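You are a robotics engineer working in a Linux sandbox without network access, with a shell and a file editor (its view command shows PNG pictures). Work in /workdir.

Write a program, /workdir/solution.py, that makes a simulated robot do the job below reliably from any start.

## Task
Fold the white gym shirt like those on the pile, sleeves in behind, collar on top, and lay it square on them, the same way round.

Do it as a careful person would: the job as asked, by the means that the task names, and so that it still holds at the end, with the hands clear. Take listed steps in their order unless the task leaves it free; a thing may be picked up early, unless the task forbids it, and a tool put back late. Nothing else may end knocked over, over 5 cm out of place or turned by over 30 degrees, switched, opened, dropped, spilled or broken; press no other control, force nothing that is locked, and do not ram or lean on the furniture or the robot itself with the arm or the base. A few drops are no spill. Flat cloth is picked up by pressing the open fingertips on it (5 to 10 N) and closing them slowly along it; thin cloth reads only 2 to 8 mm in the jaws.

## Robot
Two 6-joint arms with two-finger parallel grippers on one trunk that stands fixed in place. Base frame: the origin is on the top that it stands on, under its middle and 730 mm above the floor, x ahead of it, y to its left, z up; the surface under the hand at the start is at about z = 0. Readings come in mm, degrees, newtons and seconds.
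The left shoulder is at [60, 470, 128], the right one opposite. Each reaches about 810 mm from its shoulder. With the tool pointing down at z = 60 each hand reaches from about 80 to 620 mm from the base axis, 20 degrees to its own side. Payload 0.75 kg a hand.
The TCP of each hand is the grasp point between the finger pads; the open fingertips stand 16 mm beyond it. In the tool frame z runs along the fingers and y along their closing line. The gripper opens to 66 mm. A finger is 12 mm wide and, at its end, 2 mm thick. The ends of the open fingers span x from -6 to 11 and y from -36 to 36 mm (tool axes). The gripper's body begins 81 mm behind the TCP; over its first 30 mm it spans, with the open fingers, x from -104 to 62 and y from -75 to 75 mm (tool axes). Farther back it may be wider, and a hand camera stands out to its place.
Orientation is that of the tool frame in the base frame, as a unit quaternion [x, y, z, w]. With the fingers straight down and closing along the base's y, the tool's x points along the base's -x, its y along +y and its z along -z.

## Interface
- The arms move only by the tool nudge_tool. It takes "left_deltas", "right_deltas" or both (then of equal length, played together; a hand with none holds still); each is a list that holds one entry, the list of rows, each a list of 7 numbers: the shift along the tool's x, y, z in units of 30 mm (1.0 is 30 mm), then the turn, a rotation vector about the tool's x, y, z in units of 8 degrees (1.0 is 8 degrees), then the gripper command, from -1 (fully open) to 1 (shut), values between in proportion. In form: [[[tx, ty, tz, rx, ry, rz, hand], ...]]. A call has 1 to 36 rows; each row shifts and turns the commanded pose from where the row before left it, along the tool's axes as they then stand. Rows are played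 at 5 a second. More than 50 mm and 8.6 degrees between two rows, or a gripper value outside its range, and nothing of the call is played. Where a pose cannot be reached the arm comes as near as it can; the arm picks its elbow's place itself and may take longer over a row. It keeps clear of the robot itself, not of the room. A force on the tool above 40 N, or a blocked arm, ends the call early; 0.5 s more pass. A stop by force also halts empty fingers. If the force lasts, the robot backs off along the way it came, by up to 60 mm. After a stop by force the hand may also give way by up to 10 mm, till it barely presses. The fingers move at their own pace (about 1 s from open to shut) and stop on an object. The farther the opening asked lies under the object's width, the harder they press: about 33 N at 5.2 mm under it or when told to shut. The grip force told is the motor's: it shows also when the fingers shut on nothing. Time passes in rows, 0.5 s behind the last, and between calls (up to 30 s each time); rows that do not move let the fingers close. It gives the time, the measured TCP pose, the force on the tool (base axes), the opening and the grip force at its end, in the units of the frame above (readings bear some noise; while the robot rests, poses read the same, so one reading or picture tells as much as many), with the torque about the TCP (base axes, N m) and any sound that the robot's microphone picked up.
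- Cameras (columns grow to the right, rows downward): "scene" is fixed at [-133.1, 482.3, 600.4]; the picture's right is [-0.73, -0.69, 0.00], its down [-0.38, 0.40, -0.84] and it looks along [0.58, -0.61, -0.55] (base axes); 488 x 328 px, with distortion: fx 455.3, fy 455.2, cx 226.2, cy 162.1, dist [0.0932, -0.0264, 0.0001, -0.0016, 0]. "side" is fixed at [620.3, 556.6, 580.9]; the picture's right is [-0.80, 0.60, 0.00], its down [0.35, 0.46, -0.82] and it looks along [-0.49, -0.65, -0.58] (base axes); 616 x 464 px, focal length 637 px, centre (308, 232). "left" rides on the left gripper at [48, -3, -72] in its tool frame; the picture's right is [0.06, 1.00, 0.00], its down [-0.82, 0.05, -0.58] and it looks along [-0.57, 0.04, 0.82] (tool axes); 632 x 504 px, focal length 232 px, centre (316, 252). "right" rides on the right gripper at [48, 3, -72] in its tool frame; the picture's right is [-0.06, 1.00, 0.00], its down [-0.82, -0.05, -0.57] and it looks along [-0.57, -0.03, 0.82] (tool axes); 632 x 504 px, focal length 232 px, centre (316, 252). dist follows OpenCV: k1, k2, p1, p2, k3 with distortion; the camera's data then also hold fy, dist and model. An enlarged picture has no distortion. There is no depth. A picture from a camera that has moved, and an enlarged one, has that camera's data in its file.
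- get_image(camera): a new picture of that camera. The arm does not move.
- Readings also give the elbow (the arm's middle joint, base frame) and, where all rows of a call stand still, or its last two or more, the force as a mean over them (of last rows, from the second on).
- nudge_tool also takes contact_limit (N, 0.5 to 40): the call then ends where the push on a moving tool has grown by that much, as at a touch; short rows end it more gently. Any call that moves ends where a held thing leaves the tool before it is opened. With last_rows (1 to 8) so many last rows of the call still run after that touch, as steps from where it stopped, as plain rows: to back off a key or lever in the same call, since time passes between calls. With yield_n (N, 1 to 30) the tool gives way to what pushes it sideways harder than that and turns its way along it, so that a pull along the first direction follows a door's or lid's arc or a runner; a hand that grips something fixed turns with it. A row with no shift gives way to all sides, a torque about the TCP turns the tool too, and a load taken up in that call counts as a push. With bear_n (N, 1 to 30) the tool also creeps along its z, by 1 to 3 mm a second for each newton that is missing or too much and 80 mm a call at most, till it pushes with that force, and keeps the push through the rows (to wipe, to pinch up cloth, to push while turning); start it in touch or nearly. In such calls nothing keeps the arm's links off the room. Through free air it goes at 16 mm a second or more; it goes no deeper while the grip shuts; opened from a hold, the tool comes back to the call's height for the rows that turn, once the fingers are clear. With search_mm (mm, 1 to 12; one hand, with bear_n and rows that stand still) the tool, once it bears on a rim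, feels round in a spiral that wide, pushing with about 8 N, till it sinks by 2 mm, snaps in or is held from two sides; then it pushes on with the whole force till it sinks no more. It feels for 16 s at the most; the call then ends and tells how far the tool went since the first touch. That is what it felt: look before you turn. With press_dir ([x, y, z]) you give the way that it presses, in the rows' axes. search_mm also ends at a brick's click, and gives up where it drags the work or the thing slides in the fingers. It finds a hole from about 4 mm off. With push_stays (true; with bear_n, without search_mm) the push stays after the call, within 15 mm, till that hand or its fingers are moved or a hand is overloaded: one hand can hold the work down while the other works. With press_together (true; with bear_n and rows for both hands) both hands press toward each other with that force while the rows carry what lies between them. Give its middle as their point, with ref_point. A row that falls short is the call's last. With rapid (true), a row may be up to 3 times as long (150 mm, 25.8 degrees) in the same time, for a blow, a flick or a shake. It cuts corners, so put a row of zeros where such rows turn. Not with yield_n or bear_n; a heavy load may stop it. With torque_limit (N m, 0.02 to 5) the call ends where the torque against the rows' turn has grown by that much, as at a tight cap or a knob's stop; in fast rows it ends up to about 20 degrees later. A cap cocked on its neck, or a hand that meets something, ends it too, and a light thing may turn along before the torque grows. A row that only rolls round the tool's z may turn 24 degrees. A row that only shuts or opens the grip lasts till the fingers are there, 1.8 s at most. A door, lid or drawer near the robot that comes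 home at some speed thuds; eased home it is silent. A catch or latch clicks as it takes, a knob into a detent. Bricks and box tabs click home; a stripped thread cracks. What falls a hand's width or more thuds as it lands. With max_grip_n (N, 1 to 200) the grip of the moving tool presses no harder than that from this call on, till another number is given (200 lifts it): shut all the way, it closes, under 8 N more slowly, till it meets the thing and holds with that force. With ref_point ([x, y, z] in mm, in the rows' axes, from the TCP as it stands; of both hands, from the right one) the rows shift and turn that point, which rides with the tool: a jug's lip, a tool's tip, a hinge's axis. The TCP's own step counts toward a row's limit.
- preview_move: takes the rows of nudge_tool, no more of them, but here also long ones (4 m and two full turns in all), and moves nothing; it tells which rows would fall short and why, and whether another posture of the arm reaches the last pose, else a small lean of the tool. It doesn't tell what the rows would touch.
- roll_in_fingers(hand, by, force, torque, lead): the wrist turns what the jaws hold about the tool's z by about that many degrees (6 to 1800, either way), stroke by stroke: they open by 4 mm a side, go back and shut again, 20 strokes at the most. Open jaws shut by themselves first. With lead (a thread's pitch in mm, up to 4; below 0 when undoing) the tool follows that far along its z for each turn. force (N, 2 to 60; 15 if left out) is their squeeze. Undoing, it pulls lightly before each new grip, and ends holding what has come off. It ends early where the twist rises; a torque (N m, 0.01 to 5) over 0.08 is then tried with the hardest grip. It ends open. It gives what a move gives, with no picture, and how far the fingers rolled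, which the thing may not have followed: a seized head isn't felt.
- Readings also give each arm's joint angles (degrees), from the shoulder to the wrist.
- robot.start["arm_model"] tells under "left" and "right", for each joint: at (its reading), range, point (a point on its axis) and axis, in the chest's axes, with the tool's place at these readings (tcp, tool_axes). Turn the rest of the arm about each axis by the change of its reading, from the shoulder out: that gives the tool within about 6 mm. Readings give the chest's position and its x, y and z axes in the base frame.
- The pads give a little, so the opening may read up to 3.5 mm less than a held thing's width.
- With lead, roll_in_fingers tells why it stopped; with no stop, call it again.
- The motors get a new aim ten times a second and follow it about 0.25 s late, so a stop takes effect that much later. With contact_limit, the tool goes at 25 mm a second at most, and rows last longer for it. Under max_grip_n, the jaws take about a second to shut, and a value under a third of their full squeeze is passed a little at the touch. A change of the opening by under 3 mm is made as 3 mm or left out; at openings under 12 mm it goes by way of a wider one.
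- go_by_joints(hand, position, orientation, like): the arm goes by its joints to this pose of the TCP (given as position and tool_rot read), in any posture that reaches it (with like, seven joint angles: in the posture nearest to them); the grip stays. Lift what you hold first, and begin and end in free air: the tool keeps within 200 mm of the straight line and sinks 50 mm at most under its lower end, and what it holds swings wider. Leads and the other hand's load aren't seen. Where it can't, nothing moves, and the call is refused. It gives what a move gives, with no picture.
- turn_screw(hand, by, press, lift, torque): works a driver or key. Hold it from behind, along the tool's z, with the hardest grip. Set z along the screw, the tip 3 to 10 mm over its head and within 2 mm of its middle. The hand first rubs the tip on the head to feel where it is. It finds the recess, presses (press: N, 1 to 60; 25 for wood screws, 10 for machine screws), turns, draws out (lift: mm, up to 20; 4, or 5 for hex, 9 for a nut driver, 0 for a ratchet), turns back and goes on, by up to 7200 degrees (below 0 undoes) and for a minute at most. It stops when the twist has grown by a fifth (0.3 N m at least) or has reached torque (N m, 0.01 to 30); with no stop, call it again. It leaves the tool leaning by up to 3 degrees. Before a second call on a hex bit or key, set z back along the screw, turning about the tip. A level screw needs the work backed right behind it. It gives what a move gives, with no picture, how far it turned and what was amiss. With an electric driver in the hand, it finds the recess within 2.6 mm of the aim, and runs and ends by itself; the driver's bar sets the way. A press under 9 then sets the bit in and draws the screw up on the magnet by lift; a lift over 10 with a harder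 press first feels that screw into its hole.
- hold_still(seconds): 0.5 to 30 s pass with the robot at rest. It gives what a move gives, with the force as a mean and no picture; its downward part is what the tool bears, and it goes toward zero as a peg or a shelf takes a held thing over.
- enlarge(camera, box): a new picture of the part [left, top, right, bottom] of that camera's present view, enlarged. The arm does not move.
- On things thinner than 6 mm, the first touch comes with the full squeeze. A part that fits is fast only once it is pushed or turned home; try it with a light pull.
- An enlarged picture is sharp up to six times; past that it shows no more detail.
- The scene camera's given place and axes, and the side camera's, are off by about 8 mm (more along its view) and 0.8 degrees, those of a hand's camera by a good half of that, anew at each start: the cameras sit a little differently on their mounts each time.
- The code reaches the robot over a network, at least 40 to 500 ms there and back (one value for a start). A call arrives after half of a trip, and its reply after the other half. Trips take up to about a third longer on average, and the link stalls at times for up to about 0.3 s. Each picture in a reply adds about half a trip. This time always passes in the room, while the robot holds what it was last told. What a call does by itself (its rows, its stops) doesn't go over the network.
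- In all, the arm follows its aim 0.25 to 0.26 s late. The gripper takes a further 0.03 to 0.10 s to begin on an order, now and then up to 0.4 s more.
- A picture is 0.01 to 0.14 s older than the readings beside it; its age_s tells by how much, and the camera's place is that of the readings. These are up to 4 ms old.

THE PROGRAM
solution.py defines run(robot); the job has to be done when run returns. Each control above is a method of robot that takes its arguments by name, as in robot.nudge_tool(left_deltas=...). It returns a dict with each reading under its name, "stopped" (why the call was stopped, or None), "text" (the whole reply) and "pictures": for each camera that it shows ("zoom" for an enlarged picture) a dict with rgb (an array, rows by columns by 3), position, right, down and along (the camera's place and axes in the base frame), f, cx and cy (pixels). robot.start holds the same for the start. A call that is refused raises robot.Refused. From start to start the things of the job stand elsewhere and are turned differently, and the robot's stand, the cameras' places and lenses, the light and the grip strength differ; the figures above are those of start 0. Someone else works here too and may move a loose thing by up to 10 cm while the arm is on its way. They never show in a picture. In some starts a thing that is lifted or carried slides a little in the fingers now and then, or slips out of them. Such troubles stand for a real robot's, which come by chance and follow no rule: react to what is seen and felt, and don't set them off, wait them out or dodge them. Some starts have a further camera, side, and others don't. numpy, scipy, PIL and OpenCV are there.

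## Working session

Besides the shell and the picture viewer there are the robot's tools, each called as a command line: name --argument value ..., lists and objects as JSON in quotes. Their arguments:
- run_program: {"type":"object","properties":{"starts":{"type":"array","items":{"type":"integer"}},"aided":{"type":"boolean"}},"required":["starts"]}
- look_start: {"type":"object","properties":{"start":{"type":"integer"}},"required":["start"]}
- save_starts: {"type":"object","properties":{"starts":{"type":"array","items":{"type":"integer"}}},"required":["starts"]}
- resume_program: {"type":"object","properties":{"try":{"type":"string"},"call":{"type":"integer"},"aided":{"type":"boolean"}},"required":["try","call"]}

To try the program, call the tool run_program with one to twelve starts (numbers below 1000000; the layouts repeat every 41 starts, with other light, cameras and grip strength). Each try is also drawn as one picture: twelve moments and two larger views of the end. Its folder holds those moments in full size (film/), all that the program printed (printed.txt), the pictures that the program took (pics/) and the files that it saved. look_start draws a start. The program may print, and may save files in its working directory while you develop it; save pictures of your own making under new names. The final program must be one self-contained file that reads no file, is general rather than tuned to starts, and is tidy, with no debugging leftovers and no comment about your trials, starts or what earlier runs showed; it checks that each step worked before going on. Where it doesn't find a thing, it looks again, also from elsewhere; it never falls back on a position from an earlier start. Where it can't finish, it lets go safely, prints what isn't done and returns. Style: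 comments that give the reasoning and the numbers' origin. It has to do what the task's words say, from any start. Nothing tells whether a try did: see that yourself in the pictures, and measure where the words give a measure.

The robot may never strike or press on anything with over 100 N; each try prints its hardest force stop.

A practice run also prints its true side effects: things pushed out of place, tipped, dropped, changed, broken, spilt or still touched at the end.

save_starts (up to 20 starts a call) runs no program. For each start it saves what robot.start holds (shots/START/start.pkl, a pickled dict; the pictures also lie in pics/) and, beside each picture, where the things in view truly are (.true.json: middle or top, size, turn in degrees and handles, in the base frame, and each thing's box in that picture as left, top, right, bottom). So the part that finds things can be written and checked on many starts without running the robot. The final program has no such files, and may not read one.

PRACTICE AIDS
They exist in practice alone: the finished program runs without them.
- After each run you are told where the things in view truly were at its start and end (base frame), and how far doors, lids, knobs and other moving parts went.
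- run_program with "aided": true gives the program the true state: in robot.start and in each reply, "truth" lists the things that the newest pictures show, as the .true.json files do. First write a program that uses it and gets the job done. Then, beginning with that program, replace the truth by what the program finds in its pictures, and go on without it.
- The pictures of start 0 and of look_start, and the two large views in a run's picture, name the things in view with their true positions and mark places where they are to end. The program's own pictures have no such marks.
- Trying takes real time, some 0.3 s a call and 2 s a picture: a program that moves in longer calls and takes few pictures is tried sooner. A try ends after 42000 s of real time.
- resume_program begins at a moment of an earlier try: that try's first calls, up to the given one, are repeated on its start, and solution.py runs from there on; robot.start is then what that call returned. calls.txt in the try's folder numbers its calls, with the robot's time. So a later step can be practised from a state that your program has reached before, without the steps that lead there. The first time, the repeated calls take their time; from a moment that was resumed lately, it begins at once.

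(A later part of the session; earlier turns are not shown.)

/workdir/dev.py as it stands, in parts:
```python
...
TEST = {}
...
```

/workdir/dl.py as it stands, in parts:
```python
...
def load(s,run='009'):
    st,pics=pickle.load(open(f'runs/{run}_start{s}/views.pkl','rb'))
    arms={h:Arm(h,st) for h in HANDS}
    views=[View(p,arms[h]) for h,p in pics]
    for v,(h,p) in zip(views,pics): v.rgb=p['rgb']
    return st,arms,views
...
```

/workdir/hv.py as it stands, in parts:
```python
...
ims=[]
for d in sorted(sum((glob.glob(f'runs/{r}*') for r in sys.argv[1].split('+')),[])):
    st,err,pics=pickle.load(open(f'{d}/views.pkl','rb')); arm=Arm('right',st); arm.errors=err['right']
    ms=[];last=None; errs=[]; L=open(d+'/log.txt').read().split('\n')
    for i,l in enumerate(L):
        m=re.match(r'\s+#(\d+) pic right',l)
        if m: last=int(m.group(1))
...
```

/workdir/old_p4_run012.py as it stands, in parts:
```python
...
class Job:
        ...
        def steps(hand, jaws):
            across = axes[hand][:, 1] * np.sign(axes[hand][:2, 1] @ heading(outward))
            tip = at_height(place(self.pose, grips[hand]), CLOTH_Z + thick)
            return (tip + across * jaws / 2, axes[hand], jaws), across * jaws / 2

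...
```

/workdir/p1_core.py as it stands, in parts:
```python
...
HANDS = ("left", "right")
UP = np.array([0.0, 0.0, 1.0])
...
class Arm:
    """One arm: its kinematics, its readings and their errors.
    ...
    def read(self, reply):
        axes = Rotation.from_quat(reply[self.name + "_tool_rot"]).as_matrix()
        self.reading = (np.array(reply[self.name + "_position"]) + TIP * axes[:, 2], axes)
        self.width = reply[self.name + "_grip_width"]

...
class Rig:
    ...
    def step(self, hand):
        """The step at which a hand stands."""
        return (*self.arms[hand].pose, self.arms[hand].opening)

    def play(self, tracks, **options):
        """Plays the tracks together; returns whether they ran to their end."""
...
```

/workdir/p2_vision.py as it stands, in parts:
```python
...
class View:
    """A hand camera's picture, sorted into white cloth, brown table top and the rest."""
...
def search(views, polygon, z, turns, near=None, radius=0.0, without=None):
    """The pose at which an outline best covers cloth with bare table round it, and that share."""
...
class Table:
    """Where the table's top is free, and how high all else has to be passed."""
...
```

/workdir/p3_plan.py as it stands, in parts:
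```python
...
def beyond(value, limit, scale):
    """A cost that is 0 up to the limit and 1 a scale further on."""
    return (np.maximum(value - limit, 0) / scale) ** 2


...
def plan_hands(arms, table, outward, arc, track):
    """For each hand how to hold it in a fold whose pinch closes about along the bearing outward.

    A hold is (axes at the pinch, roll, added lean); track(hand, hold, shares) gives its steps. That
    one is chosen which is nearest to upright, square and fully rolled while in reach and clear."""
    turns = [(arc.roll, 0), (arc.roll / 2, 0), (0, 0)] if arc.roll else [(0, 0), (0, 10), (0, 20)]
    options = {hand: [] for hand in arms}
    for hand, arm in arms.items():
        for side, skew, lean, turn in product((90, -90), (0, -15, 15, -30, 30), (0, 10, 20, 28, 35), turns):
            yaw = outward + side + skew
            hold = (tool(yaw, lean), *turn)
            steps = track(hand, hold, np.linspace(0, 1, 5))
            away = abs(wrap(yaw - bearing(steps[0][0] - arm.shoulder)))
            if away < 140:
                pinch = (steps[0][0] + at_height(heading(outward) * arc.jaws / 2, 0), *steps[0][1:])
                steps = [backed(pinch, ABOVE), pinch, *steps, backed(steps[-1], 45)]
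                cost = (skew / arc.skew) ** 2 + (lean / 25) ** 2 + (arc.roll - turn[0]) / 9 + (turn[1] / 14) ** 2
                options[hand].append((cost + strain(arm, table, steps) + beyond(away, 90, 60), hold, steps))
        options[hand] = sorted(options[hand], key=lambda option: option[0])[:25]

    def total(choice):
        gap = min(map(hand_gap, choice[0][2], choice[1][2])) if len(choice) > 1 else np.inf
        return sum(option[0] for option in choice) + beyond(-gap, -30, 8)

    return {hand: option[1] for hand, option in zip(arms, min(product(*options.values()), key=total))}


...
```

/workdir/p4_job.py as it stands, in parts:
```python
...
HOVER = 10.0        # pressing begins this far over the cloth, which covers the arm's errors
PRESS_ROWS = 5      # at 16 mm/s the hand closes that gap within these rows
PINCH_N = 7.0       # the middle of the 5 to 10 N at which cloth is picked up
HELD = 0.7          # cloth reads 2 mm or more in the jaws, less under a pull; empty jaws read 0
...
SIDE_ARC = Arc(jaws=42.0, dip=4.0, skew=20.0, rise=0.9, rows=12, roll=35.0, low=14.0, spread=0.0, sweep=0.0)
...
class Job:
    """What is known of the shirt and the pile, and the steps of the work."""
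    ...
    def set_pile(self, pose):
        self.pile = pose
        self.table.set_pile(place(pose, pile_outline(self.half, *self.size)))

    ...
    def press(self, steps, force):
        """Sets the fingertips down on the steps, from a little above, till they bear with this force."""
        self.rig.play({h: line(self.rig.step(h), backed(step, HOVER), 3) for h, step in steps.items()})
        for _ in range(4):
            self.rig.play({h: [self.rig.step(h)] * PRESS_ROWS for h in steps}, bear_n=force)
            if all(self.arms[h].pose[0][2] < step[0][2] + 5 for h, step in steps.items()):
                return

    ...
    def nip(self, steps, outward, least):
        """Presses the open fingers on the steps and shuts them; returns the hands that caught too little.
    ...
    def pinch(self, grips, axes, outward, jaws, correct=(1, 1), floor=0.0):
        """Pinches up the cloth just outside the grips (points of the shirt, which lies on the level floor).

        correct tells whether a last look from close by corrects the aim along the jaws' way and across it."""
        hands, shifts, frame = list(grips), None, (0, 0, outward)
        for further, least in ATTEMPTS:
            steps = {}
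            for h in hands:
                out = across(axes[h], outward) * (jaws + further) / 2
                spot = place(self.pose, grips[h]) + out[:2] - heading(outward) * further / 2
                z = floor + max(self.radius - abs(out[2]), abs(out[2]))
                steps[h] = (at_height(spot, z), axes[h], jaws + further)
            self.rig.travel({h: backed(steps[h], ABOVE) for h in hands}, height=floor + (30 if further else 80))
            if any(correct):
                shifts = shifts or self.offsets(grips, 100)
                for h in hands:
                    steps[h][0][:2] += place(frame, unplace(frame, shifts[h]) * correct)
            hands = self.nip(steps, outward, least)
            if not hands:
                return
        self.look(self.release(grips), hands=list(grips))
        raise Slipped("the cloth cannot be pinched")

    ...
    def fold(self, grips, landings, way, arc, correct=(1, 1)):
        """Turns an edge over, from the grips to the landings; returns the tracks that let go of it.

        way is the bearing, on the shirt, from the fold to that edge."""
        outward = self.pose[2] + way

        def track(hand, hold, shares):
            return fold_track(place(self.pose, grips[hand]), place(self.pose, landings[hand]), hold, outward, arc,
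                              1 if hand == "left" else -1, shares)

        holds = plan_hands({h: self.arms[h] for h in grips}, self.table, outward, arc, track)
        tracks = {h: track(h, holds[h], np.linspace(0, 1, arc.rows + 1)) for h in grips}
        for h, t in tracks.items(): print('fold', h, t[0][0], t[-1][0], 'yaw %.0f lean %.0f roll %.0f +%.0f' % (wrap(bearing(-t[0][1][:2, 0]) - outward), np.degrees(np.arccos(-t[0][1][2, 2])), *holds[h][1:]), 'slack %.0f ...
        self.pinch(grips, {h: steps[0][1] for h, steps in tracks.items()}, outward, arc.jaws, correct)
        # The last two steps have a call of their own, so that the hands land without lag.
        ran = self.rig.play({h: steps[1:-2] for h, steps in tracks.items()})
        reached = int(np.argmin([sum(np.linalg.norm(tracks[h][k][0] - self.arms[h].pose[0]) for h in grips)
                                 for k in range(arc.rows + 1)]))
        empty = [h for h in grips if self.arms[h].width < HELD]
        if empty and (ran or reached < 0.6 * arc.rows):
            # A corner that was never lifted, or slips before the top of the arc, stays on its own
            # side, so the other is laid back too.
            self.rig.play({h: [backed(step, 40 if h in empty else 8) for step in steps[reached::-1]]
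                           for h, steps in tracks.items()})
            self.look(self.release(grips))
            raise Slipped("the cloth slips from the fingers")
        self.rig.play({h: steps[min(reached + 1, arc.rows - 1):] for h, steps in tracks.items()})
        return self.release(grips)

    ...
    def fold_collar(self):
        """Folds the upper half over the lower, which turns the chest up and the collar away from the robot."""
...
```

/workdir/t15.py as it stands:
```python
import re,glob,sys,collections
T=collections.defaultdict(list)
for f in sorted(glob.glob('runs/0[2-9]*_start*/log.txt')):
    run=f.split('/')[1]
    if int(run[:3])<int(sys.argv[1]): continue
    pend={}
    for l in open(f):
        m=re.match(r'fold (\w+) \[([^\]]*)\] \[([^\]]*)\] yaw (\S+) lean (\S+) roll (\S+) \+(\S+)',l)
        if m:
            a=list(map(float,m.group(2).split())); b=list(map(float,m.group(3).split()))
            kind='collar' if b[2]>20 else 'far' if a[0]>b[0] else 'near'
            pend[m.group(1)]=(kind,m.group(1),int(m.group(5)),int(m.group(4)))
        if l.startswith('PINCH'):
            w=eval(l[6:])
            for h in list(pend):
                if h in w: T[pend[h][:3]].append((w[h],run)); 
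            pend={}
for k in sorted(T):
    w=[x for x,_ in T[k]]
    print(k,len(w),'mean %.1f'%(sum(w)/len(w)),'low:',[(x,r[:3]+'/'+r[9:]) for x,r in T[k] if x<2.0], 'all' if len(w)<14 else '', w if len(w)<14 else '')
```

View /workdir/v/show.png

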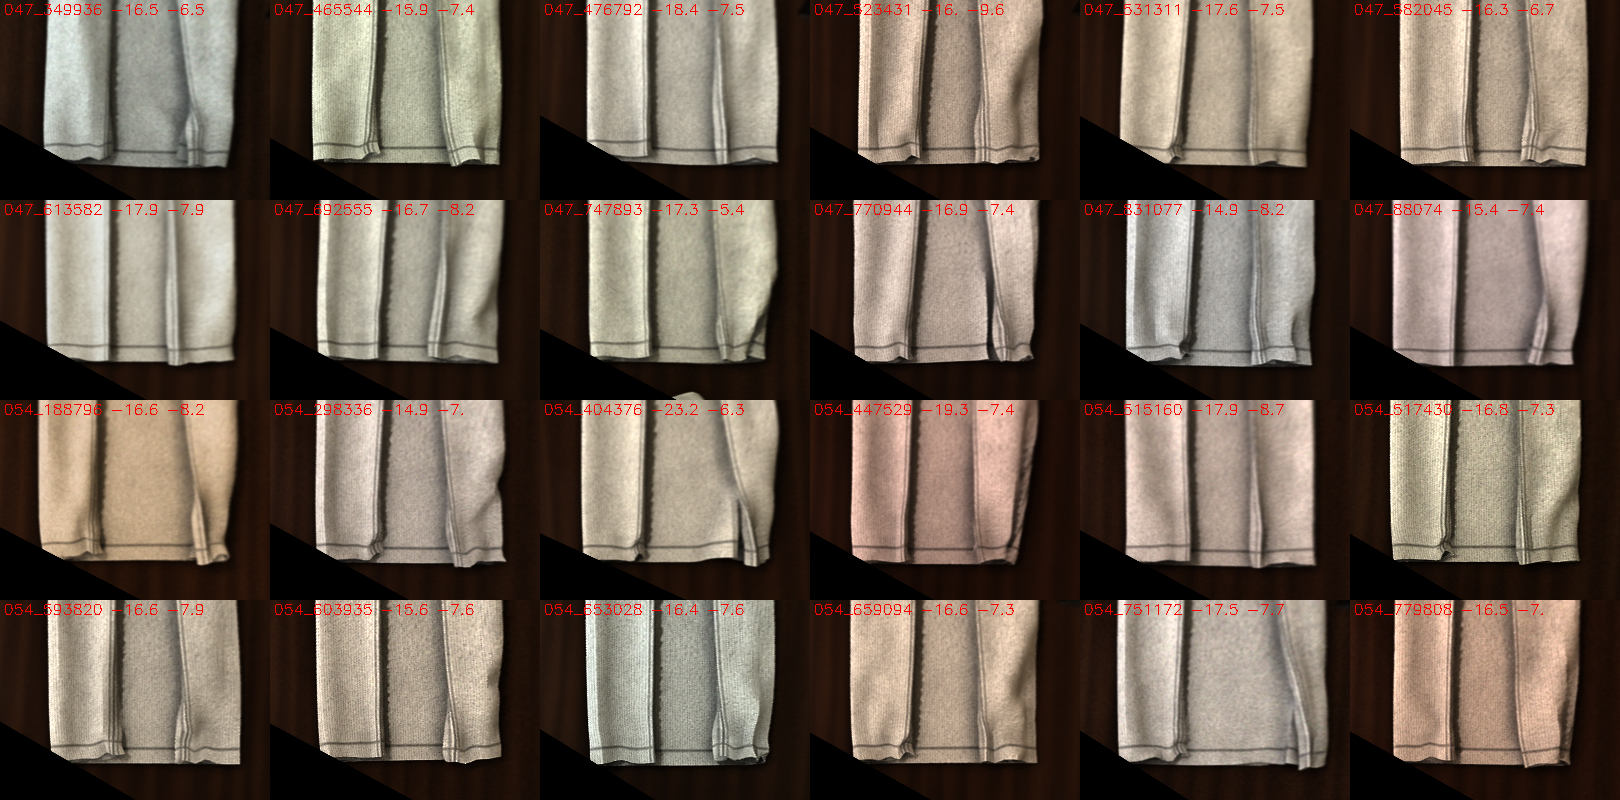

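```bash
cd /workdir; cat build.py; cat dev.py; cat variants.py; ls shots | tr '\n' ' '; cat mock.py | head -70
```

```text
# usage: build.py [final]  -> solution.py = parts (+ dev + variants from variants.py)
import pickle,sys
parts=''.join(open(f).read() for f in ('p1_core.py','p2_vision.py','p3_plan.py','p4_job.py'))
if sys.argv[1:]==['final']:
    open('solution.py','w').write(''.join(l for l in parts.splitlines(True) if not l.rstrip().endswith('# DEV'))); sys.exit()
ns={}; exec(open('variants.py').read(),ns)
keys={}
for s,v in ns['VAR'].items():
    d=pickle.load(open(f'shots/{s}/start.pkl','rb')); keys[(d['left_position'][0],d['right_position'][1])]=v
src=parts+open('dev.py').read()+f"""
VAR={keys!r}
_run2=run
def run(robot):
    v=VAR.get((robot.start['left_position'][0],robot.start['right_position'][1]),''); print(v)
    exec({ns.get('ALL','')!r}, globals()); exec(v, globals())
    _run2(robot)
"""
open('solution.py','w').write(src); print(list(ns['VAR']))

# ---------------------------------------------------------------- DEV ONLY
import pickle, time, contextlib, traceback
np.set_printoptions(precision=1, suppress=True, linewidth=200)
class Spy:
    def __init__(s, robot):
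        s._r = robot; s.start = robot.start; s.Refused = robot.Refused; s.n = 0; s.pics = []; s.t = 0; s.w0 = time.time(); s.truth = robot.start.get('truth')
    def __getattr__(s, name):
        if name == 'job': raise AttributeError
        def call(**kw):
            w = time.time(); r = getattr(s._r, name)(**kw); s.n += 1
            if r.get('truth'): s.truth = r['truth']
            if name in ('get_image', 'enlarge'):
                p = next(iter(r['pictures'].values())); j = getattr(s, 'job', None)
                s.pics.append((s.n, kw['camera'], dict(p, rgb=cv2.imencode('.png', p['rgb'])[1]), {k: np.copy(getattr(j, k)) if k != 'sides' else list(j.sides) for k in ('pose', 'sides', 'end', 'pile', 'size', 'half', 'package') if getattr(j, k, None) is not None}, [t for t in s.truth or [] if 'neck' in t]))
                t = s.pics[-1][-1]
                print('  #%d pic %s' % (s.n, kw['camera']), *([np.array(t[0]['own_corners']).round().astype(int).tolist(), t[0]['neck'], t[0].get('top_z')] if t and kw['camera'] == 'right' else [])); return r
            hs = [h for h in HANDS if h + '_deltas' in kw]
            print('  #%d %s rows=%d %s t=%.1f (+%.1f) wall=%.0f' % (s.n, name, len(kw[hs[0] + '_deltas'][0]) if hs else 0,
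                  {k: v for k, v in kw.items() if 'deltas' not in k}, r.get('t', 0), r.get('t', 0) - s.t, time.time() - s.w0),
                  *[l for l in r['text'].split('\n') if l.split(':')[0] not in r or l.startswith('stopped')])
            s.t = r.get('t', s.t); s.last = r
            return r
        return call
_call0 = Rig._call
def _call(self, told, options):
    ok = _call0(self, told, options); r = self.robot.last
    for h in told:
        a = self.arms[h]
        print('      %s tip %s err %s rot %s F %s w %.1f' % (h[0], a.pose[0], a.reading[0] - told[h][-1][0], turn_vector(a.reading[1] @ told[h][-1][1].T), np.array(r[h + '_ft_force']), a.width))
    return ok
Rig._call = _call
def report(self, tag):
    for t in getattr(self.robot, 'truth', None) or []:
        if 'neck' in t:
            print('R', tag, 'shirt c', unplace(self.pile, t['centre'][:2]).round(), t['centre'][2], 'corners', [[*unplace(self.pile, c[:2]).round().astype(int).tolist(), int(c[2])] for c in t['corners']], 'top', t['top_z'], 'neck', unplace(self.pile, t['neck'][:2]).round(), t['neck'][2])
        elif 'folded' in t['name']:
            print('R', tag, 'pile', t['centre'][2], unplace(self.pile, t['centre'][:2]).round(), 'turn %.1f' % wrap(t['yaw'] + 90 - self.pile[2]))
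Job.report = report
TEST = {}
def dev_show(self):
    self.rig.travel({"left": (np.array([*(self.pile[:2] + (60, 440)), 170]), tool(-100, 50), OPEN), "right": self.over_pile()}, height=140)
    self.snap(HANDS); self.report('end')
_fin = Job.finish
def _finish(self):
    try: _fin(self)
    finally: dev_show(self)
Job.finish = _finish
_pinch = Job.pinch
def _pinch2(self, grips, *a, **k):
    _pinch(self, grips, *a, **k); self.npinch = getattr(self, 'npinch', 0) + 1
    if TEST.get('lose', (0,))[0] == self.npinch:      # practice of the recovery: one hand lets go at once
        h = TEST['lose'][1]; self.rig.play(self.release([h]))
Job.pinch = _pinch2
_turn = Job.turn_in
def _turn2(self, k, grips, correct):
    if TEST.get('only') and TEST['only'][0] == k and len(grips) == 2: h = TEST.pop('only')[1]; grips = {h: grips[h]}
    _turn(self, k, grips, correct)
Job.turn_in = _turn2
_snap = Job.snap
def _snap2(self, hands):
    v = _snap(self, hands); a = self.arms['right']
    if TEST.get('drop') is not None and self.package is not None and a.opening == 0 and unplace(self.pile, a.pose[0][:2])[0] < TEST['drop']:
        TEST.pop('drop'); print('TEST drop'); s = self.rig.step('right')
        self.rig.play({'right': [(*s[:2], 20.0)] * 2 + [(s[0] + 15 * UP, s[1], 20.0)]}); self.rig.play({'right': [(s[0] + 15 * UP, s[1], 0.0)]})
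    return v
Job.snap = _snap2
_run = run
def run(robot):
    with open('log.txt', 'w', buffering=1) as f, contextlib.redirect_stdout(f):
        spy = Spy(robot)
        try: _run(spy)
        except Exception: traceback.print_exc(file=f)
        pickle.dump((robot.start, {h: a.errors for h, a in spy.job.arms.items()}, spy.pics), open('views.pkl', 'wb'))
        print('END t=%.0f wall=%.0f' % (spy.t, time.time() - spy.w0))
VAR={}
0 1 10 11 112366 12 123 13 14 15 153130 156187 16 164 17 18 19 199707 2 20 205 21 211732 214815 22 23 24 246 25 26 27 28 29 3 30 31 32 33 332269 335362 335595 338673 34 344196 347270 35 355583 36 37 38 39 4 40007 41 411 43057 457 4709 482713 485770 5 500501 503581 505439 516 53579 553 6 608 618 626596 629648 631224 634292 635908 655741 686 7 70708 709 713140 716192 73774 759 775007 788 792035 8 82 837 888 9 # kinematic dry run of the job on surveyed layouts
import sys,pickle,time,io,contextlib
exec(''.join(open(f).read() for f in ('p1_core.py','p2_vision.py','p3_plan.py','p4_job.py')))
np.set_printoptions(precision=0,suppress=True,linewidth=200)
SV=pickle.load(open('v/survey.pkl','rb'))
import glob,json
for n in range(40):
    if n in SV: continue
    th={}
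    for f in glob.glob(f'shots/{n}/pics/*.true.json'):
        for t in json.load(open(f))['things']: th[(t['name'],tuple(t['centre']))]=t
    t=[t for t in th.values() if 'neck' in t][0]; oc=np.array(t['own_corners'])[:,:2]; o=(oc[0]+oc[1])/2
    p=max((t for t in th.values() if t['name'].startswith('folded')),key=lambda t:t['centre'][2]); bk=[t for t in th.values() if 'basket' in t['name']][0]['centre']
    top=plan_mask(np.array([(-60,-560),(735,-560),(735,660),(-60,660.)])); fx=np.where(top,0,600.)
    fx[plan_mask(np.array([(-100,-55),(100,-55),(100,55),(-100,55.)])+bk[:2])]=80; fx[np.linalg.norm(PLAN_POINTS,axis=2)<55]=600
    for y in (470,-470): fx[np.linalg.norm(PLAN_POINTS-(60,y),axis=2)<110]=80
    SV[n]=(np.r_[o,bearing((oc[2]+oc[3])/2-o)],T_SHIRT,np.r_[p['centre'][:2],p['yaw']+90],np.array([221,180.]),fx,top,None)
SVT=plan_mask(np.array([(-60,-560),(735,-560),(735,660),(-60,660.)]))[:,100].sum()
class Bot:
    class Refused(Exception): pass
    def __init__(s,st):
        s.start=dict(st); s.p={h:(np.array(st[h+'_position'],float),Rotation.from_quat(st[h+'_tool_rot']).as_matrix()) for h in HANDS}; s.t=0; s.arms={h:Arm(h,st) for h in HANDS}; s.job=None
    def preview_move(s,right_deltas):
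        p,R=s.p['right']; bad=False; assert len(right_deltas[0])<=36
        for r in right_deltas[0]:
            r=np.array(r); p,R=(p+R@r[:3]*30,R@cv2.Rodrigues(np.radians(r[3:6]*8))[0]); t=p+16*R[:,2]
            o=t[:2]-(60,-470); d=np.linalg.norm(o); o=o/d; tilt=np.degrees(np.arcsin(R[:2,2]@o)); rad=min(abs(R[:2,1]@o)*1.3,1)
            lim=np.interp(t[2],(15,60),[rad*np.interp(tilt,(-20,-10,0,15,30),a)+(1-rad)*np.interp(tilt,(-20,-10,0,15,30),b) for a,b in (((147,158,169,205,229),(114,124,137,175,213)),((143,147,156,170,193),(118,118,123,131,157)))])
            bad|=d<lim
        s.t+=.3
        return {'text':'fall short' if bad else 'ok'}
    def nudge_tool(s,**kw):
        rows={h:kw[h+'_deltas'][0] for h in HANDS if h+'_deltas' in kw}; n=len(next(iter(rows.values()))); assert n<=36 and all(len(r)==n for r in rows.values())
        sl={h:99 for h in HANDS}; gap=999; hg=999; head=999; post=999
        for k in range(n):
            for h,r in rows.items():
                r=np.array(r[k]); assert np.linalg.norm(r[:3])*30<=50*(1+2*('rapid' in kw)) and np.linalg.norm(r[3:6])*8<=8.6*(1+2*('rapid' in kw)),(h,k,r)
                p,R=s.p[h]; s.p[h]=(p+R@r[:3]*30,R@cv2.Rodrigues(np.radians(r[3:6]*8))[0])
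            T={h:(s.p[h][0]+16*s.p[h][1][:,2],s.p[h][1]) for h in HANDS}
            for h in rows:
                sl[h]=min(sl[h],s.arms[h].slack(*T[h]))
                if s.job.table is not None: head=min(head,s.job.table.headroom(*T[h]))
                post=min(post,np.linalg.norm(s.arms[h].spine(T[h])[:,:2],axis=1).min())
            gap=min(gap,np.linalg.norm(s.arms['left'].spine(T['left'])[:,None]-s.arms['right'].spine(T['right']),axis=2).min()); hg=min(hg,hand_gap(T['left'],T['right']))
        s.t+=n*.2+.8
        bad=min(sl.values())<0 or gap<170 or hg<0 or head<-30 or post<110
        if bad or V: print('   %s call rows %d slack %.0f %.0f gap %.0f handgap %.0f head %.0f post %.0f t=%.0f'%('!!' if bad else '  ',n,sl['left'],sl['right'],gap,hg,head,post,s.t))
        if 'bear_n' in kw:
            for h in rows: p,R=s.p[h]; s.p[h]=(p+R[:,2]*(p[2]+16*R[2,2]-2-abs(R[2,1])*max(0,(1-rows[h][-1][6])*16.5))/-R[2,2],R)
        o={'stopped':None,'text':''}
        for h in HANDS: o.update({h+'_position':s.p[h][0],h+'_tool_rot':Rotation.from_matrix(s.p[h][1]).as_quat(),h+'_grip_width':3.})
        return o
def survey(self):
    for stop in SURVEY: self.rig.travel({h: (np.array(tip, float), tool(yaw, lean), OPEN) for h, (tip, yaw, lean) in stop.items()})
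    self.pose,self.half,self.pile,self.size,fixed,top,_=SV[s]
    fixed=np.where(~top&(PLAN_POINTS[...,0]<680),1.,fixed)
    fixed=fixed.copy()
    bk=[t for f in glob.glob(f'shots/{s}/pics/*.true.json') for t in json.load(open(f))['things'] if 'basket' in t['name']][0]['centre']; far=bk[0]+438
    if top[:,100].sum()==SVT: top=plan_mask(np.array([(-60,-620),(far,-620),(far,660),(-60,660.)])); fixed=np.where((fixed==80)|(PLAN_POINTS[...,0]<200)&(fixed==600),fixed,np.where(top,0,np.where(PLAN_POINTS[...,0]>far-60,600.,1.)))
    self.table=Table.__new__(Table); self.table.far=far; self.table.fixed=fixed; self.table.top=top; self.table.set_pile(place(self.pile, pile_outline(self.half, *self.size)))
class FV:
    cloth=table=None
    def sample(s,a,b): return np.zeros(1)
def lap(self):
    self.pile_seen=(0,0)
    self.rig.travel({'right':self.over_pile()})
    if hasattr(self,'sh'): self.set_pile(np.r_[place(self.pile,(self.sh,0)),self.pile[2]]); del self.sh
_sh=Job.shove
def shove(self,a,b): r=_sh(self,a,b); self.sh=b-self.size[0]/2-11; return r
Job.shove=shove
```

```bash
cd /workdir; cp p3_plan.py old_p3_run054.py; cp p4_job.py old_p4_run054.py; grep -n "def strain" -A14 p3_plan.py; grep -n "def beyond" -A5 p*.py; grep -n "def plan_spot" -A42 p3_plan.py; grep -n "def slack" -A22 p1_core.py; grep -n "^def tool" -A10 p1_core.py
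```

```text
112:def strain(arm, table, steps):
113-    """A cost for coming near the joints' limits or near obstacles on these steps."""
114-    return (beyond(-min(arm.slack(*step[:2]) for step in steps), -6, 2)
115-            + beyond(-min(table.headroom(*step[:2]) for step in steps), -20, 5)
116-            + beyond(-min(np.linalg.norm(arm.spine(step)[:, :2], axis=1).min() for step in steps), -150, 15))
117-
118-
119-def plan_hands(arms, table, outward, arc, track):
120-    """For each hand how to hold it in a fold whose pinch closes about along the bearing outward.
121-
122-    A hold is (axes at the pinch, roll, added lean); track(hand, hold, shares) gives its steps. That
123-    one is chosen which is nearest to upright, square and fully rolled while in reach and clear."""
124-    turns = [(arc.roll, 0), (arc.roll / 2, 0), (0, 0)] if arc.roll else [(0, 0), (0, 10), (0, 20)]
125-    options = {hand: [] for hand in arms}
126-    for hand, arm in arms.items():
p3_plan.py:22:def beyond(value, limit, scale):
p3_plan.py-23-    """A cost that is 0 up to the limit and 1 a scale further on."""
p3_plan.py-24-    return (np.maximum(value - limit, 0) / scale) ** 2
p3_plan.py-25-
p3_plan.py-26-
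p3_plan.py-27-def farthest(polygon, a, b):
--
p4_job.py:464:    def beyond_pile(self):
p4_job.py-465-        """The pose, in line with the pile, from which the folded shirt is drawn onto it."""
p4_job.py-466-        return np.array([*place(self.pile, ((self.size[0] + self.package[0]) / 2 + GAP, 0)), self.pile[2]])
p4_job.py-467-
p4_job.py-468-    def shove(self, start, end):
p4_job.py-469-        """Pushes the pile along its length with the open fingertips, which slide on the table.
32:def plan_spot(table, polygon, now, turn, needs):
33-    """The pose near this turn at which a garment lies clear of all else and handy for the arms.
34-
35-    Each need (point of the garment, point of the base frame, least, most) bounds a distance.
36-    Returns None if the pose it has now is nearly as good."""
37-    rim = along_outline(polygon, 25.0)
38-
39-    def cost(origins, extra):
40-        turned = (0, 0, turn + extra)
41-        room = table.room(origins[:, None] + place(turned, rim)).min(1)
42-        total = (extra / 10) ** 2 + beyond(-room, -MARGIN, 15) + beyond(-room, -MARGIN / 2, 3)
43-        total += beyond(-(origins[:, 0] + place(turned, rim)[:, 0].min()), -FRONT, 10)
44-        for point, centre, least, most in needs:
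45-            distance = np.linalg.norm(origins + place(turned, point) - centre[:2], axis=1)
46-            total += beyond(distance, most, 30) + beyond(-distance, -least, 20)
47-        return total
48-
49-    origins = PLAN_POINTS[40:190:2, 120:260:2].reshape(-1, 2)
50-    costs = {extra: cost(origins, extra) for extra in range(-30, 31, 5)}
51-    extra = min(costs, key=lambda e: costs[e].min())
52-    best = np.array([*origins[costs[extra].argmin()], turn + extra])
53-    if cost(now[None, :2], wrap(now[2] - turn))[0] < costs[extra].min() + 9 or farthest(polygon, now, best) < 25:
54-        return None
55-    return best
56-
57-
58-def plan_path(table, polygon, start, goal):
59-    """Poses from start to goal, a row apart, on a curve that takes the garment round obstacles."""
60-    middle = (polygon.min(0) + polygon.max(0)) / 2
61-    rim = along_outline(polygon, 25.0) - middle
62-    a, b, turn = place(start, middle), place(goal, middle), wrap(goal[2] - start[2])
63-    bulges = np.stack(np.meshgrid(*[np.arange(-120, 121, 20.0)] * 2), -1).reshape(-1, 2)
64-
65-    def poses(shares, bulge, delay):
66-        return (a + (b - a) * shares[:, None] + 4 * (shares * (1 - shares))[:, None] * bulge[..., None, :],
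67-                start[2] + turn * (shares - delay * shares * (1 - shares)))
68-
69-    options = []
70-    for delay in (0.0, -0.8, 0.8):
71-        middles, turns = poses(np.linspace(0, 1, 21), bulges, delay)
72-        rims = np.array([place((0, 0, t), rim) for t in turns])
73-        cost = beyond(-table.room(middles[:, :, None] + rims).min(2), -MARGIN, 8).mean(1)
74-        cost += (np.linalg.norm(bulges, axis=1) / 150) ** 2 + 0.1 * abs(delay)
189:    def slack(self, tip, axes):
190-        """How far, in degrees, the nearest joint is from trouble; below 0 the pose is avoided.
191-
192-        An elbow within 20 degrees of straight and a wrist within 15 are trouble too: there small
193-        steps of the tool need large steps of the joints."""
194-        q = self.angles(tip, axes) - self.errors[:6]
195-        stretch = np.linalg.norm(tip - self.hand * axes[:, 2] - self.shoulder) - self.upper - self.fore
196-        return min((q - self.ranges[:, 0]).min() - 3, (self.ranges[:, 1] - q).min() - 3,
197-                   q[2] - 20 - max(stretch, 0), 150 - q[2], q[4] - 15)
198-
199-    def spine(self, pose):
200-        """Points along the forearm and the hand, for keeping the two arms apart."""
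201-        elbow, wrist, _ = self.links(self.angles(*pose[:2]))
202-        return np.vstack([np.linspace(elbow, wrist, 5), np.linspace(wrist, pose[0] - 100 * pose[1][:, 2], 3)])
203-
204-
205-def between(a, b, share):
206-    """The step (fingertips, axes, opening) that lies a share of the way from a to b."""
207-    turn = cv2.Rodrigues(np.radians(turn_vector(a[1].T @ b[1])) * share)[0]
208-    return a[0] + (b[0] - a[0]) * share, a[1] @ turn, a[2] + (b[2] - a[2]) * share
209-
210-
211-def effort(a, b):
85:def tool(yaw, lean=0.0):
86-    """Tool axes with the hand camera looking toward yaw and the fingers leaning that way.
87-
88-    The jaws close across yaw, so both fingertips stand at the same height."""
89-    return rot_z(yaw) @ rot_y(180.0 - lean)
90-
91-
92-def tipped(axes, toward, degrees):
93-    """Tool axes tipped so that fingers that pointed down point toward a bearing."""
94-    return rot(at_height(heading(toward - 90.0), 0), degrees) @ axes
95-
```

```bash
cd /workdir; python3 - <<'E'
s=open('p3_plan.py').read()
s=s.replace('''[(0, 0), (0, 10), (0, 20)]
''','''[(0, lean) for lean in (0, 10, 20, 30)]
''')
s=s.replace('''                cost = (skew / arc.skew) ** 2 + (lean / 25) ** 2 + (arc.roll - turn[0]) / 9 + (turn[1] / 14) ** 2
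''','''                cost = (skew / arc.skew) ** 2 + (lean / 25) ** 2 + (arc.roll - turn[0]) / 9 + (turn[1] / 14) ** 2
                # Leaning by over 20 degrees, the fingertips meet the cloth with a corner only.
                cost += beyond(lean, 20, 2.5)
''')
open('p3_plan.py','w').write(s)
E
cat > t17.py <<'E'
# replay the planning of folds from logged states
import sys,pickle,glob,re,io,contextlib
exec(''.join(open(f).read() for f in ('p1_core.py','p2_vision.py','p3_plan.py','p4_job.py')))
np.set_printoptions(precision=0,suppress=True,linewidth=200)
class Stop(Exception): pass
def pinch(self,*a,**k): raise Stop
Job.pinch=pinch; Job.slide=lambda *a:None
for d in sorted(sum((glob.glob(f'runs/{r}*') for r in sys.argv[1:]),[])):
    st,err,pics=pickle.load(open(f'{d}/views.pkl','rb')); L=open(d+'/log.txt').read().split('\n')
    idx=[i for i,l in enumerate(L) if re.match(r'fold right.* 24\. \]',l)]
    if not idx: continue
    i=idx[0]; n=int(re.search(r'#(\d+) pic',next(l for l in L[i:] if ' pic ' in l)).group(1))
    J=[p for p in pics if p[0]==n][0][3]
    j=Job.__new__(Job); j.arms={h:Arm(h,st) for h in HANDS}
    for h in HANDS: j.arms[h].errors=err[h]
    views=[View(dict(p[2],rgb=cv2.imdecode(p[2]['rgb'],1)),j.arms[p[1]]) for p in pics[:12]]
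    j.table=Table(views,[a.shoulder for a in j.arms.values()]); j.package=None
    for k in J: setattr(j,k,J[k])
    j.set_pile(j.pile); f=io.StringIO()
    with contextlib.redirect_stdout(f):
        try: j.fold_collar()
        except Stop: pass
    old=[l[l.index('yaw'):] for l in L[i:i+2]]; new=[l[l.index('yaw'):] for l in f.getvalue().strip().split('\n')]
    print(d[5:], 'same' if [o[:o.index('slack')] for o in old]==[o[:o.index('slack')] for o in new] else '\n   %s\n   %s'%(old,new),flush=True)
E
python3 t17.py 042 047 054 044
```

```text
042_start156187 same
042_start214815 same
042_start335362 same
042_start338673 same
042_start347270 
   ['yaw -73 lean 27 roll 0 +10 slack 5 head 41', 'yaw 104 lean 21 roll 0 +10 slack 9 head 51']
   ['yaw -89 lean 20 roll 0 +10 slack 13 head 52', 'yaw 89 lean 20 roll 0 +30 slack 7 head 26']
042_start43057 same
042_start485770 same
042_start503581 same
042_start629648 
   ['yaw -89 lean 20 roll 0 +10 slack 13 head 10', 'yaw 104 lean 21 roll 0 +10 slack 6 head 51']
   ['yaw -89 lean 20 roll 0 +10 slack 13 head 10', 'yaw 89 lean 20 roll 0 +30 slack 6 head 26']
042_start634292 
   ['yaw -73 lean 27 roll 0 +10 slack 9 head 41', 'yaw 89 lean 20 roll 0 +20 slack 10 head 43']
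   ['yaw -89 lean 20 roll 0 +0 slack 8 head 52', 'yaw 89 lean 20 roll 0 +20 slack 10 head 43']
042_start716192 same
042_start73774 
   ['yaw -73 lean 27 roll 0 +20 slack 6 head 29', 'yaw 104 lean 21 roll 0 +10 slack 5 head 51']
   ['yaw -89 lean 20 roll 0 +10 slack 12 head 52', 'yaw 89 lean 20 roll 0 +30 slack 6 head 26']
044_start112366 same
044_start199707 same
044_start355583 same
044_start4709 same
044_start503581 same
044_start505439 same
044_start53579 same
044_start629648 
   ['yaw -89 lean 20 roll 0 +10 slack 13 head 10', 'yaw 89 lean 20 roll 0 +20 slack 2 head 43']
   ['yaw -89 lean 20 roll 0 +10 slack 13 head 10', 'yaw 89 lean 20 roll 0 +30 slack 7 head 26']
044_start635908 same
044_start655741 same
044_start775007 
   ['yaw -89 lean 20 roll 0 +10 slack 10 head 52', 'yaw 104 lean 21 roll 0 +10 slack 8 head 51']
   ['yaw -89 lean 20 roll 0 +10 slack 10 head 52', 'yaw 89 lean 20 roll 0 +30 slack 7 head 26']
044_start792035 
   ['yaw -89 lean 20 roll 0 +10 slack 14 head 52', 'yaw 88 lean 28 roll 0 +10 slack 5 head 40']
   ['yaw -89 lean 20 roll 0 +10 slack 14 head 52', 'yaw 89 lean 20 roll 0 +20 slack 7 head 43']
047_start349936 same
047_start465544 same
047_start476792 same
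047_start523431 same
047_start531311 
   ['yaw -73 lean 27 roll 0 +10 slack 6 head 41', 'yaw 89 lean 20 roll 0 +20 slack 4 head 43']
   ['yaw -74 lean 19 roll 0 +20 slack 10 head 43', 'yaw 89 lean 20 roll 0 +20 slack 4 head 43']
047_start582045 
   ['yaw -89 lean 20 roll 0 +10 slack 12 head 52', 'yaw 88 lean 28 roll 0 +20 slack 4 head 29']
   ['yaw -89 lean 20 roll 0 +10 slack 12 head 52', 'yaw 89 lean 20 roll 0 +30 slack 5 head 26']
047_start613582 same
047_start692555 
   ['yaw -89 lean 20 roll 0 +0 slack 9 head 52', 'yaw 88 lean 28 roll 0 +10 slack 5 head 40']
   ['yaw -89 lean 20 roll 0 +0 slack 9 head 52', 'yaw 89 lean 20 roll 0 +20 slack 10 head 43']
047_start747893 same
047_start770944 same
047_start831077 same
047_start88074 same
054_start188796 
   ['yaw -104 lean 11 roll 0 +10 slack 17 head 23', 'yaw 88 lean 35 roll 0 +20 slack 3 head 17']
   ['yaw -74 lean 19 roll 0 +10 slack 8 head 11', 'yaw 104 lean 21 roll 0 +10 slack 6 head 51']
054_start298336 same
054_start404376 same
054_start447529 same
054_start515160 
   ['yaw -89 lean 20 roll 0 +10 slack 12 head 12', 'yaw 104 lean 21 roll 0 +10 slack 8 head 51']
   ['yaw -89 lean 20 roll 0 +10 slack 12 head 12', 'yaw 89 lean 20 roll 0 +30 slack 7 head 26']
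054_start517430 same
054_start593820 
   ['yaw -89 lean 20 roll 0 +0 slack 5 head 28', 'yaw 88 lean 28 roll 0 +20 slack 4 head 29']
   ['yaw -89 lean 20 roll 0 +0 slack 5 head 28', 'yaw 89 lean 20 roll 0 +20 slack 3 head 43']
054_start603935 same
054_start659094 same
054_start751172 same
054_start779808 
   ['yaw -73 lean 27 roll 0 +10 slack 6 head 41', 'yaw 104 lean 21 roll 0 +10 slack 9 head 51']
   ['yaw -89 lean 20 roll 0 +10 slack 12 head 52', 'yaw 89 lean 20 roll 0 +30 slack 7 head 26']
```

```bash
cd /workdir; sed -i 's/\[(0, lean) for lean in (0, 10, 20, 30)\]/[(0, 0), (0, 10), (0, 20)]/' p3_plan.py; python3 t17.py 042 047 054 044 | grep -v same; grep -n "188796" /dev/null; grep -n "^slide\|^measure\|^pile" runs/054_start188796/log.txt | cut -c1-200
```

```text
042_start347270 
   ['yaw -73 lean 27 roll 0 +10 slack 5 head 41', 'yaw 104 lean 21 roll 0 +10 slack 9 head 51']
   ['yaw -89 lean 20 roll 0 +10 slack 13 head 52', 'yaw 89 lean 20 roll 0 +20 slack 2 head 43']
042_start634292 
   ['yaw -73 lean 27 roll 0 +10 slack 9 head 41', 'yaw 89 lean 20 roll 0 +20 slack 10 head 43']
   ['yaw -89 lean 20 roll 0 +0 slack 8 head 52', 'yaw 89 lean 20 roll 0 +20 slack 10 head 43']
042_start73774 
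   ['yaw -73 lean 27 roll 0 +20 slack 6 head 29', 'yaw 104 lean 21 roll 0 +10 slack 5 head 51']
   ['yaw -89 lean 20 roll 0 +10 slack 12 head 52', 'yaw 104 lean 21 roll 0 +10 slack 5 head 51']
044_start792035 
   ['yaw -89 lean 20 roll 0 +10 slack 14 head 52', 'yaw 88 lean 28 roll 0 +10 slack 5 head 40']
   ['yaw -89 lean 20 roll 0 +10 slack 14 head 52', 'yaw 89 lean 20 roll 0 +20 slack 7 head 43']
047_start531311 
   ['yaw -73 lean 27 roll 0 +10 slack 6 head 41', 'yaw 89 lean 20 roll 0 +20 slack 4 head 43']
   ['yaw -74 lean 19 roll 0 +20 slack 10 head 43', 'yaw 89 lean 20 roll 0 +20 slack 4 head 43']
047_start582045 
   ['yaw -89 lean 20 roll 0 +10 slack 12 head 52', 'yaw 88 lean 28 roll 0 +20 slack 4 head 29']
   ['yaw -89 lean 20 roll 0 +10 slack 12 head 52', 'yaw 104 lean 21 roll 0 +10 slack 4 head 51']
047_start692555 
   ['yaw -89 lean 20 roll 0 +0 slack 9 head 52', 'yaw 88 lean 28 roll 0 +10 slack 5 head 40']
   ['yaw -89 lean 20 roll 0 +0 slack 9 head 52', 'yaw 89 lean 20 roll 0 +20 slack 10 head 43']
054_start188796 
   ['yaw -104 lean 11 roll 0 +10 slack 17 head 23', 'yaw 88 lean 35 roll 0 +20 slack 3 head 17']
   ['yaw -74 lean 19 roll 0 +10 slack 8 head 11', 'yaw 104 lean 21 roll 0 +10 slack 6 head 51']
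054_start593820 
   ['yaw -89 lean 20 roll 0 +0 slack 5 head 28', 'yaw 88 lean 28 roll 0 +20 slack 4 head 29']
   ['yaw -89 lean 20 roll 0 +0 slack 5 head 28', 'yaw 89 lean 20 roll 0 +20 slack 3 head 43']
054_start779808 
   ['yaw -73 lean 27 roll 0 +10 slack 6 head 41', 'yaw 104 lean 21 roll 0 +10 slack 9 head 51']
   ['yaw -89 lean 20 roll 0 +10 slack 12 head 52', 'yaw 89 lean 20 roll 0 +20 slack 2 head 43']
32:slide [157.9 129.4  14.3] -> [340. -80.  90.] {'left': array([375., 120.]), 'right': array([ 35., -50.])} 19
54:measure [340. -80.  90.   0.   0.   0.   0.   0.   0.] -> [336.1 -79.2  88.5   0.    0.    0.    0.    0.    0. ] borne 1.00
85:measure [336.1 -79.2  88.5   0.    0.    0.    0.   91.7  93.7] -> [337.8 -81.8  87.7   0.    9.2   0.    0.   87.8 101.1] borne 0.99
118:measure [337.8 -81.8  87.7   0.    9.2  93.6  93.7  87.8 101.1] -> [334.8 -92.4  88.6   9.    9.8  96.8  96.   93.6 103.2] borne 1.00
124:pile [ 172.5 -195.5  -27.6] -> [ 173.1 -192.7  -30.4]
125:slide [334.8 -92.4  88.6] -> [588.   0. 175.] {'left': array([405.,   0.]), 'right': array([75.,  0.])} 22
147:measure [588.    0.  175.    9.    9.8  96.8  96.   93.6 103.2] -> [582.4  -9.  172.3  18.5  12.1 107.7  92.9 109.3  94.7] borne 0.97
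198:measure [582.4  -9.  172.3  18.5  12.1 107.7  92.9 109.3  94.7] -> [586.  -11.4 172.3  23.7  12.9 106.9  91.9 115.1  93.5] borne 0.97
243:measure [495.1   5.   -7.7] [227.  193.3] -> [500.9   4.2  -6.2 222.1 215.1] borne 0.95
261:measure [500.9   4.2  -6.2] [222.1 215.1] -> [497.4   9.3  -3.  219.9 220. ] borne 0.96
268:pile [ 173.1 -192.7  -30.4] -> [ 173.1 -192.6  -30.3]
284:measure [ 385.5 -332.2  -33.3] [219.9 220. ] -> [ 392.7 -320.   -32.1  221.9  215. ] borne 0.92
288:pile [ 173.1 -192.6  -30.3] -> [ 173.1 -192.6  -30.4]
```

save_starts --starts '[188796,751172,404376,593820,779808,298336,770944,88074,747893,447529,603935,653028]'

```text
shots/188796: start.pkl, pics/000_scene.true.json, pics/000_right.true.json, pics/000_left.true.json, pics/000_side.true.json
shots/751172: start.pkl, pics/000_scene.true.json, pics/000_right.true.json, pics/000_left.true.json, pics/000_side.true.json
shots/404376: start.pkl, pics/000_scene.true.json, pics/000_right.true.json, pics/000_left.true.json, pics/000_side.true.json
shots/593820: start.pkl, pics/000_scene.true.json, pics/000_right.true.json, pics/000_left.true.json, pics/000_side.true.json
shots/779808: start.pkl, pics/000_scene.true.json, pics/000_right.true.json, pics/000_left.true.json, pics/000_side.true.json
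shots/298336: start.pkl, pics/000_scene.true.json, pics/000_right.true.json, pics/000_left.true.json, pics/000_side.true.json
shots/770944: start.pkl, pics/000_scene.true.json, pics/000_right.true.json, pics/000_left.true.json, pics/000_side.true.json
shots/88074: start.pkl, pics/000_scene.true.json, pics/000_right.true.json, pics/000_left.true.json, pics/000_side.true.json
shots/747893: start.pkl, pics/000_scene.true.json, pics/000_right.true.json, pics/000_left.true.json, pics/000_side.true.json
shots/447529: start.pkl, pics/000_scene.true.json, pics/000_right.true.json, pics/000_left.true.json, pics/000_side.true.json
shots/603935: start.pkl, pics/000_scene.true.json, pics/000_right.true.json, pics/000_left.true.json, pics/000_side.true.json
shots/653028: start.pkl, pics/000_scene.true.json, pics/000_right.true.json, pics/000_left.true.json, pics/000_side.true.json
```

```bash
cd /workdir; python3 - <<'E'
s=open('p4_job.py').read()
s=s.replace('''PRESS_ROWS = 5      # at 16 mm/s the hand closes that gap within these rows
''','''PRESS_ROWS = 5      # at 16 mm/s the hand closes that gap within these rows; thick cloth needs more
''')
s=s.replace('''        for _ in range(4):
            self.rig.play({h: [self.rig.step(h)] * PRESS_ROWS for h in steps}, bear_n=force)
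''','''        rows = PRESS_ROWS + int(self.radius / 3)
        for _ in range(4):
            self.rig.play({h: [self.rig.step(h)] * rows for h in steps}, bear_n=force)
''')
s=s.replace('''            hands = self.nip(steps, outward, least)
''','''            # A thin bite of the folded shirt holds its outermost layer alone, which furls when it is pulled.
            hands = self.nip(steps, outward, least + (0.0 if self.package is None else 0.6))
''')
s=s.replace('''        # The last two steps have a call of their own, so that the hands land without lag.
        ran = self.rig.play({h: steps[1:-2] for h, steps in tracks.items()})
''','''        # The last two steps have a call of their own, so that the hands land without lag.
        ran = self.arc_test(tracks, arc, way)  # DEV
        if ran is None:  # DEV
            ran = self.rig.play({h: steps[1:-2] for h, steps in tracks.items()})
''')
open('p4_job.py','w').write(s)
d=open('dev.py').read()
d=d.replace('''_run = run
''','''def arc_test(self, tracks, arc, way):
    if arc is not SIDE_ARC: return None
    if 'lift' in TEST and way < 0 and 'right' in tracks:
        t = tracks['right']; t[1:-2] = [(s[0] + UP * TEST['lift'], *s[1:]) for s in t[1:-2]]
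    if 'split' in TEST:
        k = TEST['split']
        return self.rig.play({h: s[1:k + 1] for h, s in tracks.items()}) and self.rig.play({h: s[k + 1:-2] for h, s in tracks.items()})
Job.arc_test = arc_test
_run = run
''')
open('dev.py','w').write(d)
open('variants.py','w').write('''A="TEST['lift']=10"; B="TEST['lift']=20"; C="TEST['split']=3"
VAR={188796:A,298336:A,770944:A,603935:A, 751172:B,593820:B,747893:B,653028:B, 404376:C,779808:C,88074:C,447529:C}
''')
E
echo ok
```

```text
ok
```

```bash
cd /workdir; python3 build.py && python3 mock.py 0,14 2>&1 | tail -8 | cut -c1-200
```

```text
[188796, 298336, 770944, 603935, 751172, 593820, 747893, 653028, 404376, 779808, 88074, 447529]
    print('==',s); b=Bot(pickle.load(open(f'shots/{s}/start.pkl','rb'))); t=time.process_time(); run(b); print('cpu %.1f sim %.0f'%(time.process_time()-t,b.t))
                                                                                                 ~~~^^^
  File "<string>", line 1534, in run
  File "<string>", line 916, in persist
  File "<string>", line 1231, in fold_side
  File "<string>", line 1219, in turn_in
  File "<string>", line 1179, in fold
AttributeError: 'Job' object has no attribute 'arc_test'
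```

```bash
cd /workdir; sed -i 's/^Job.shove=shove/Job.shove=shove; Job.arc_test=lambda *a:None/' mock.py; python3 mock.py 0,14 2>&1 | tail -4 | cut -c1-200
```

```text
wipe 5
short -10.0
The shirt lies folded on the pile.
cpu 2.6 sim 156
```

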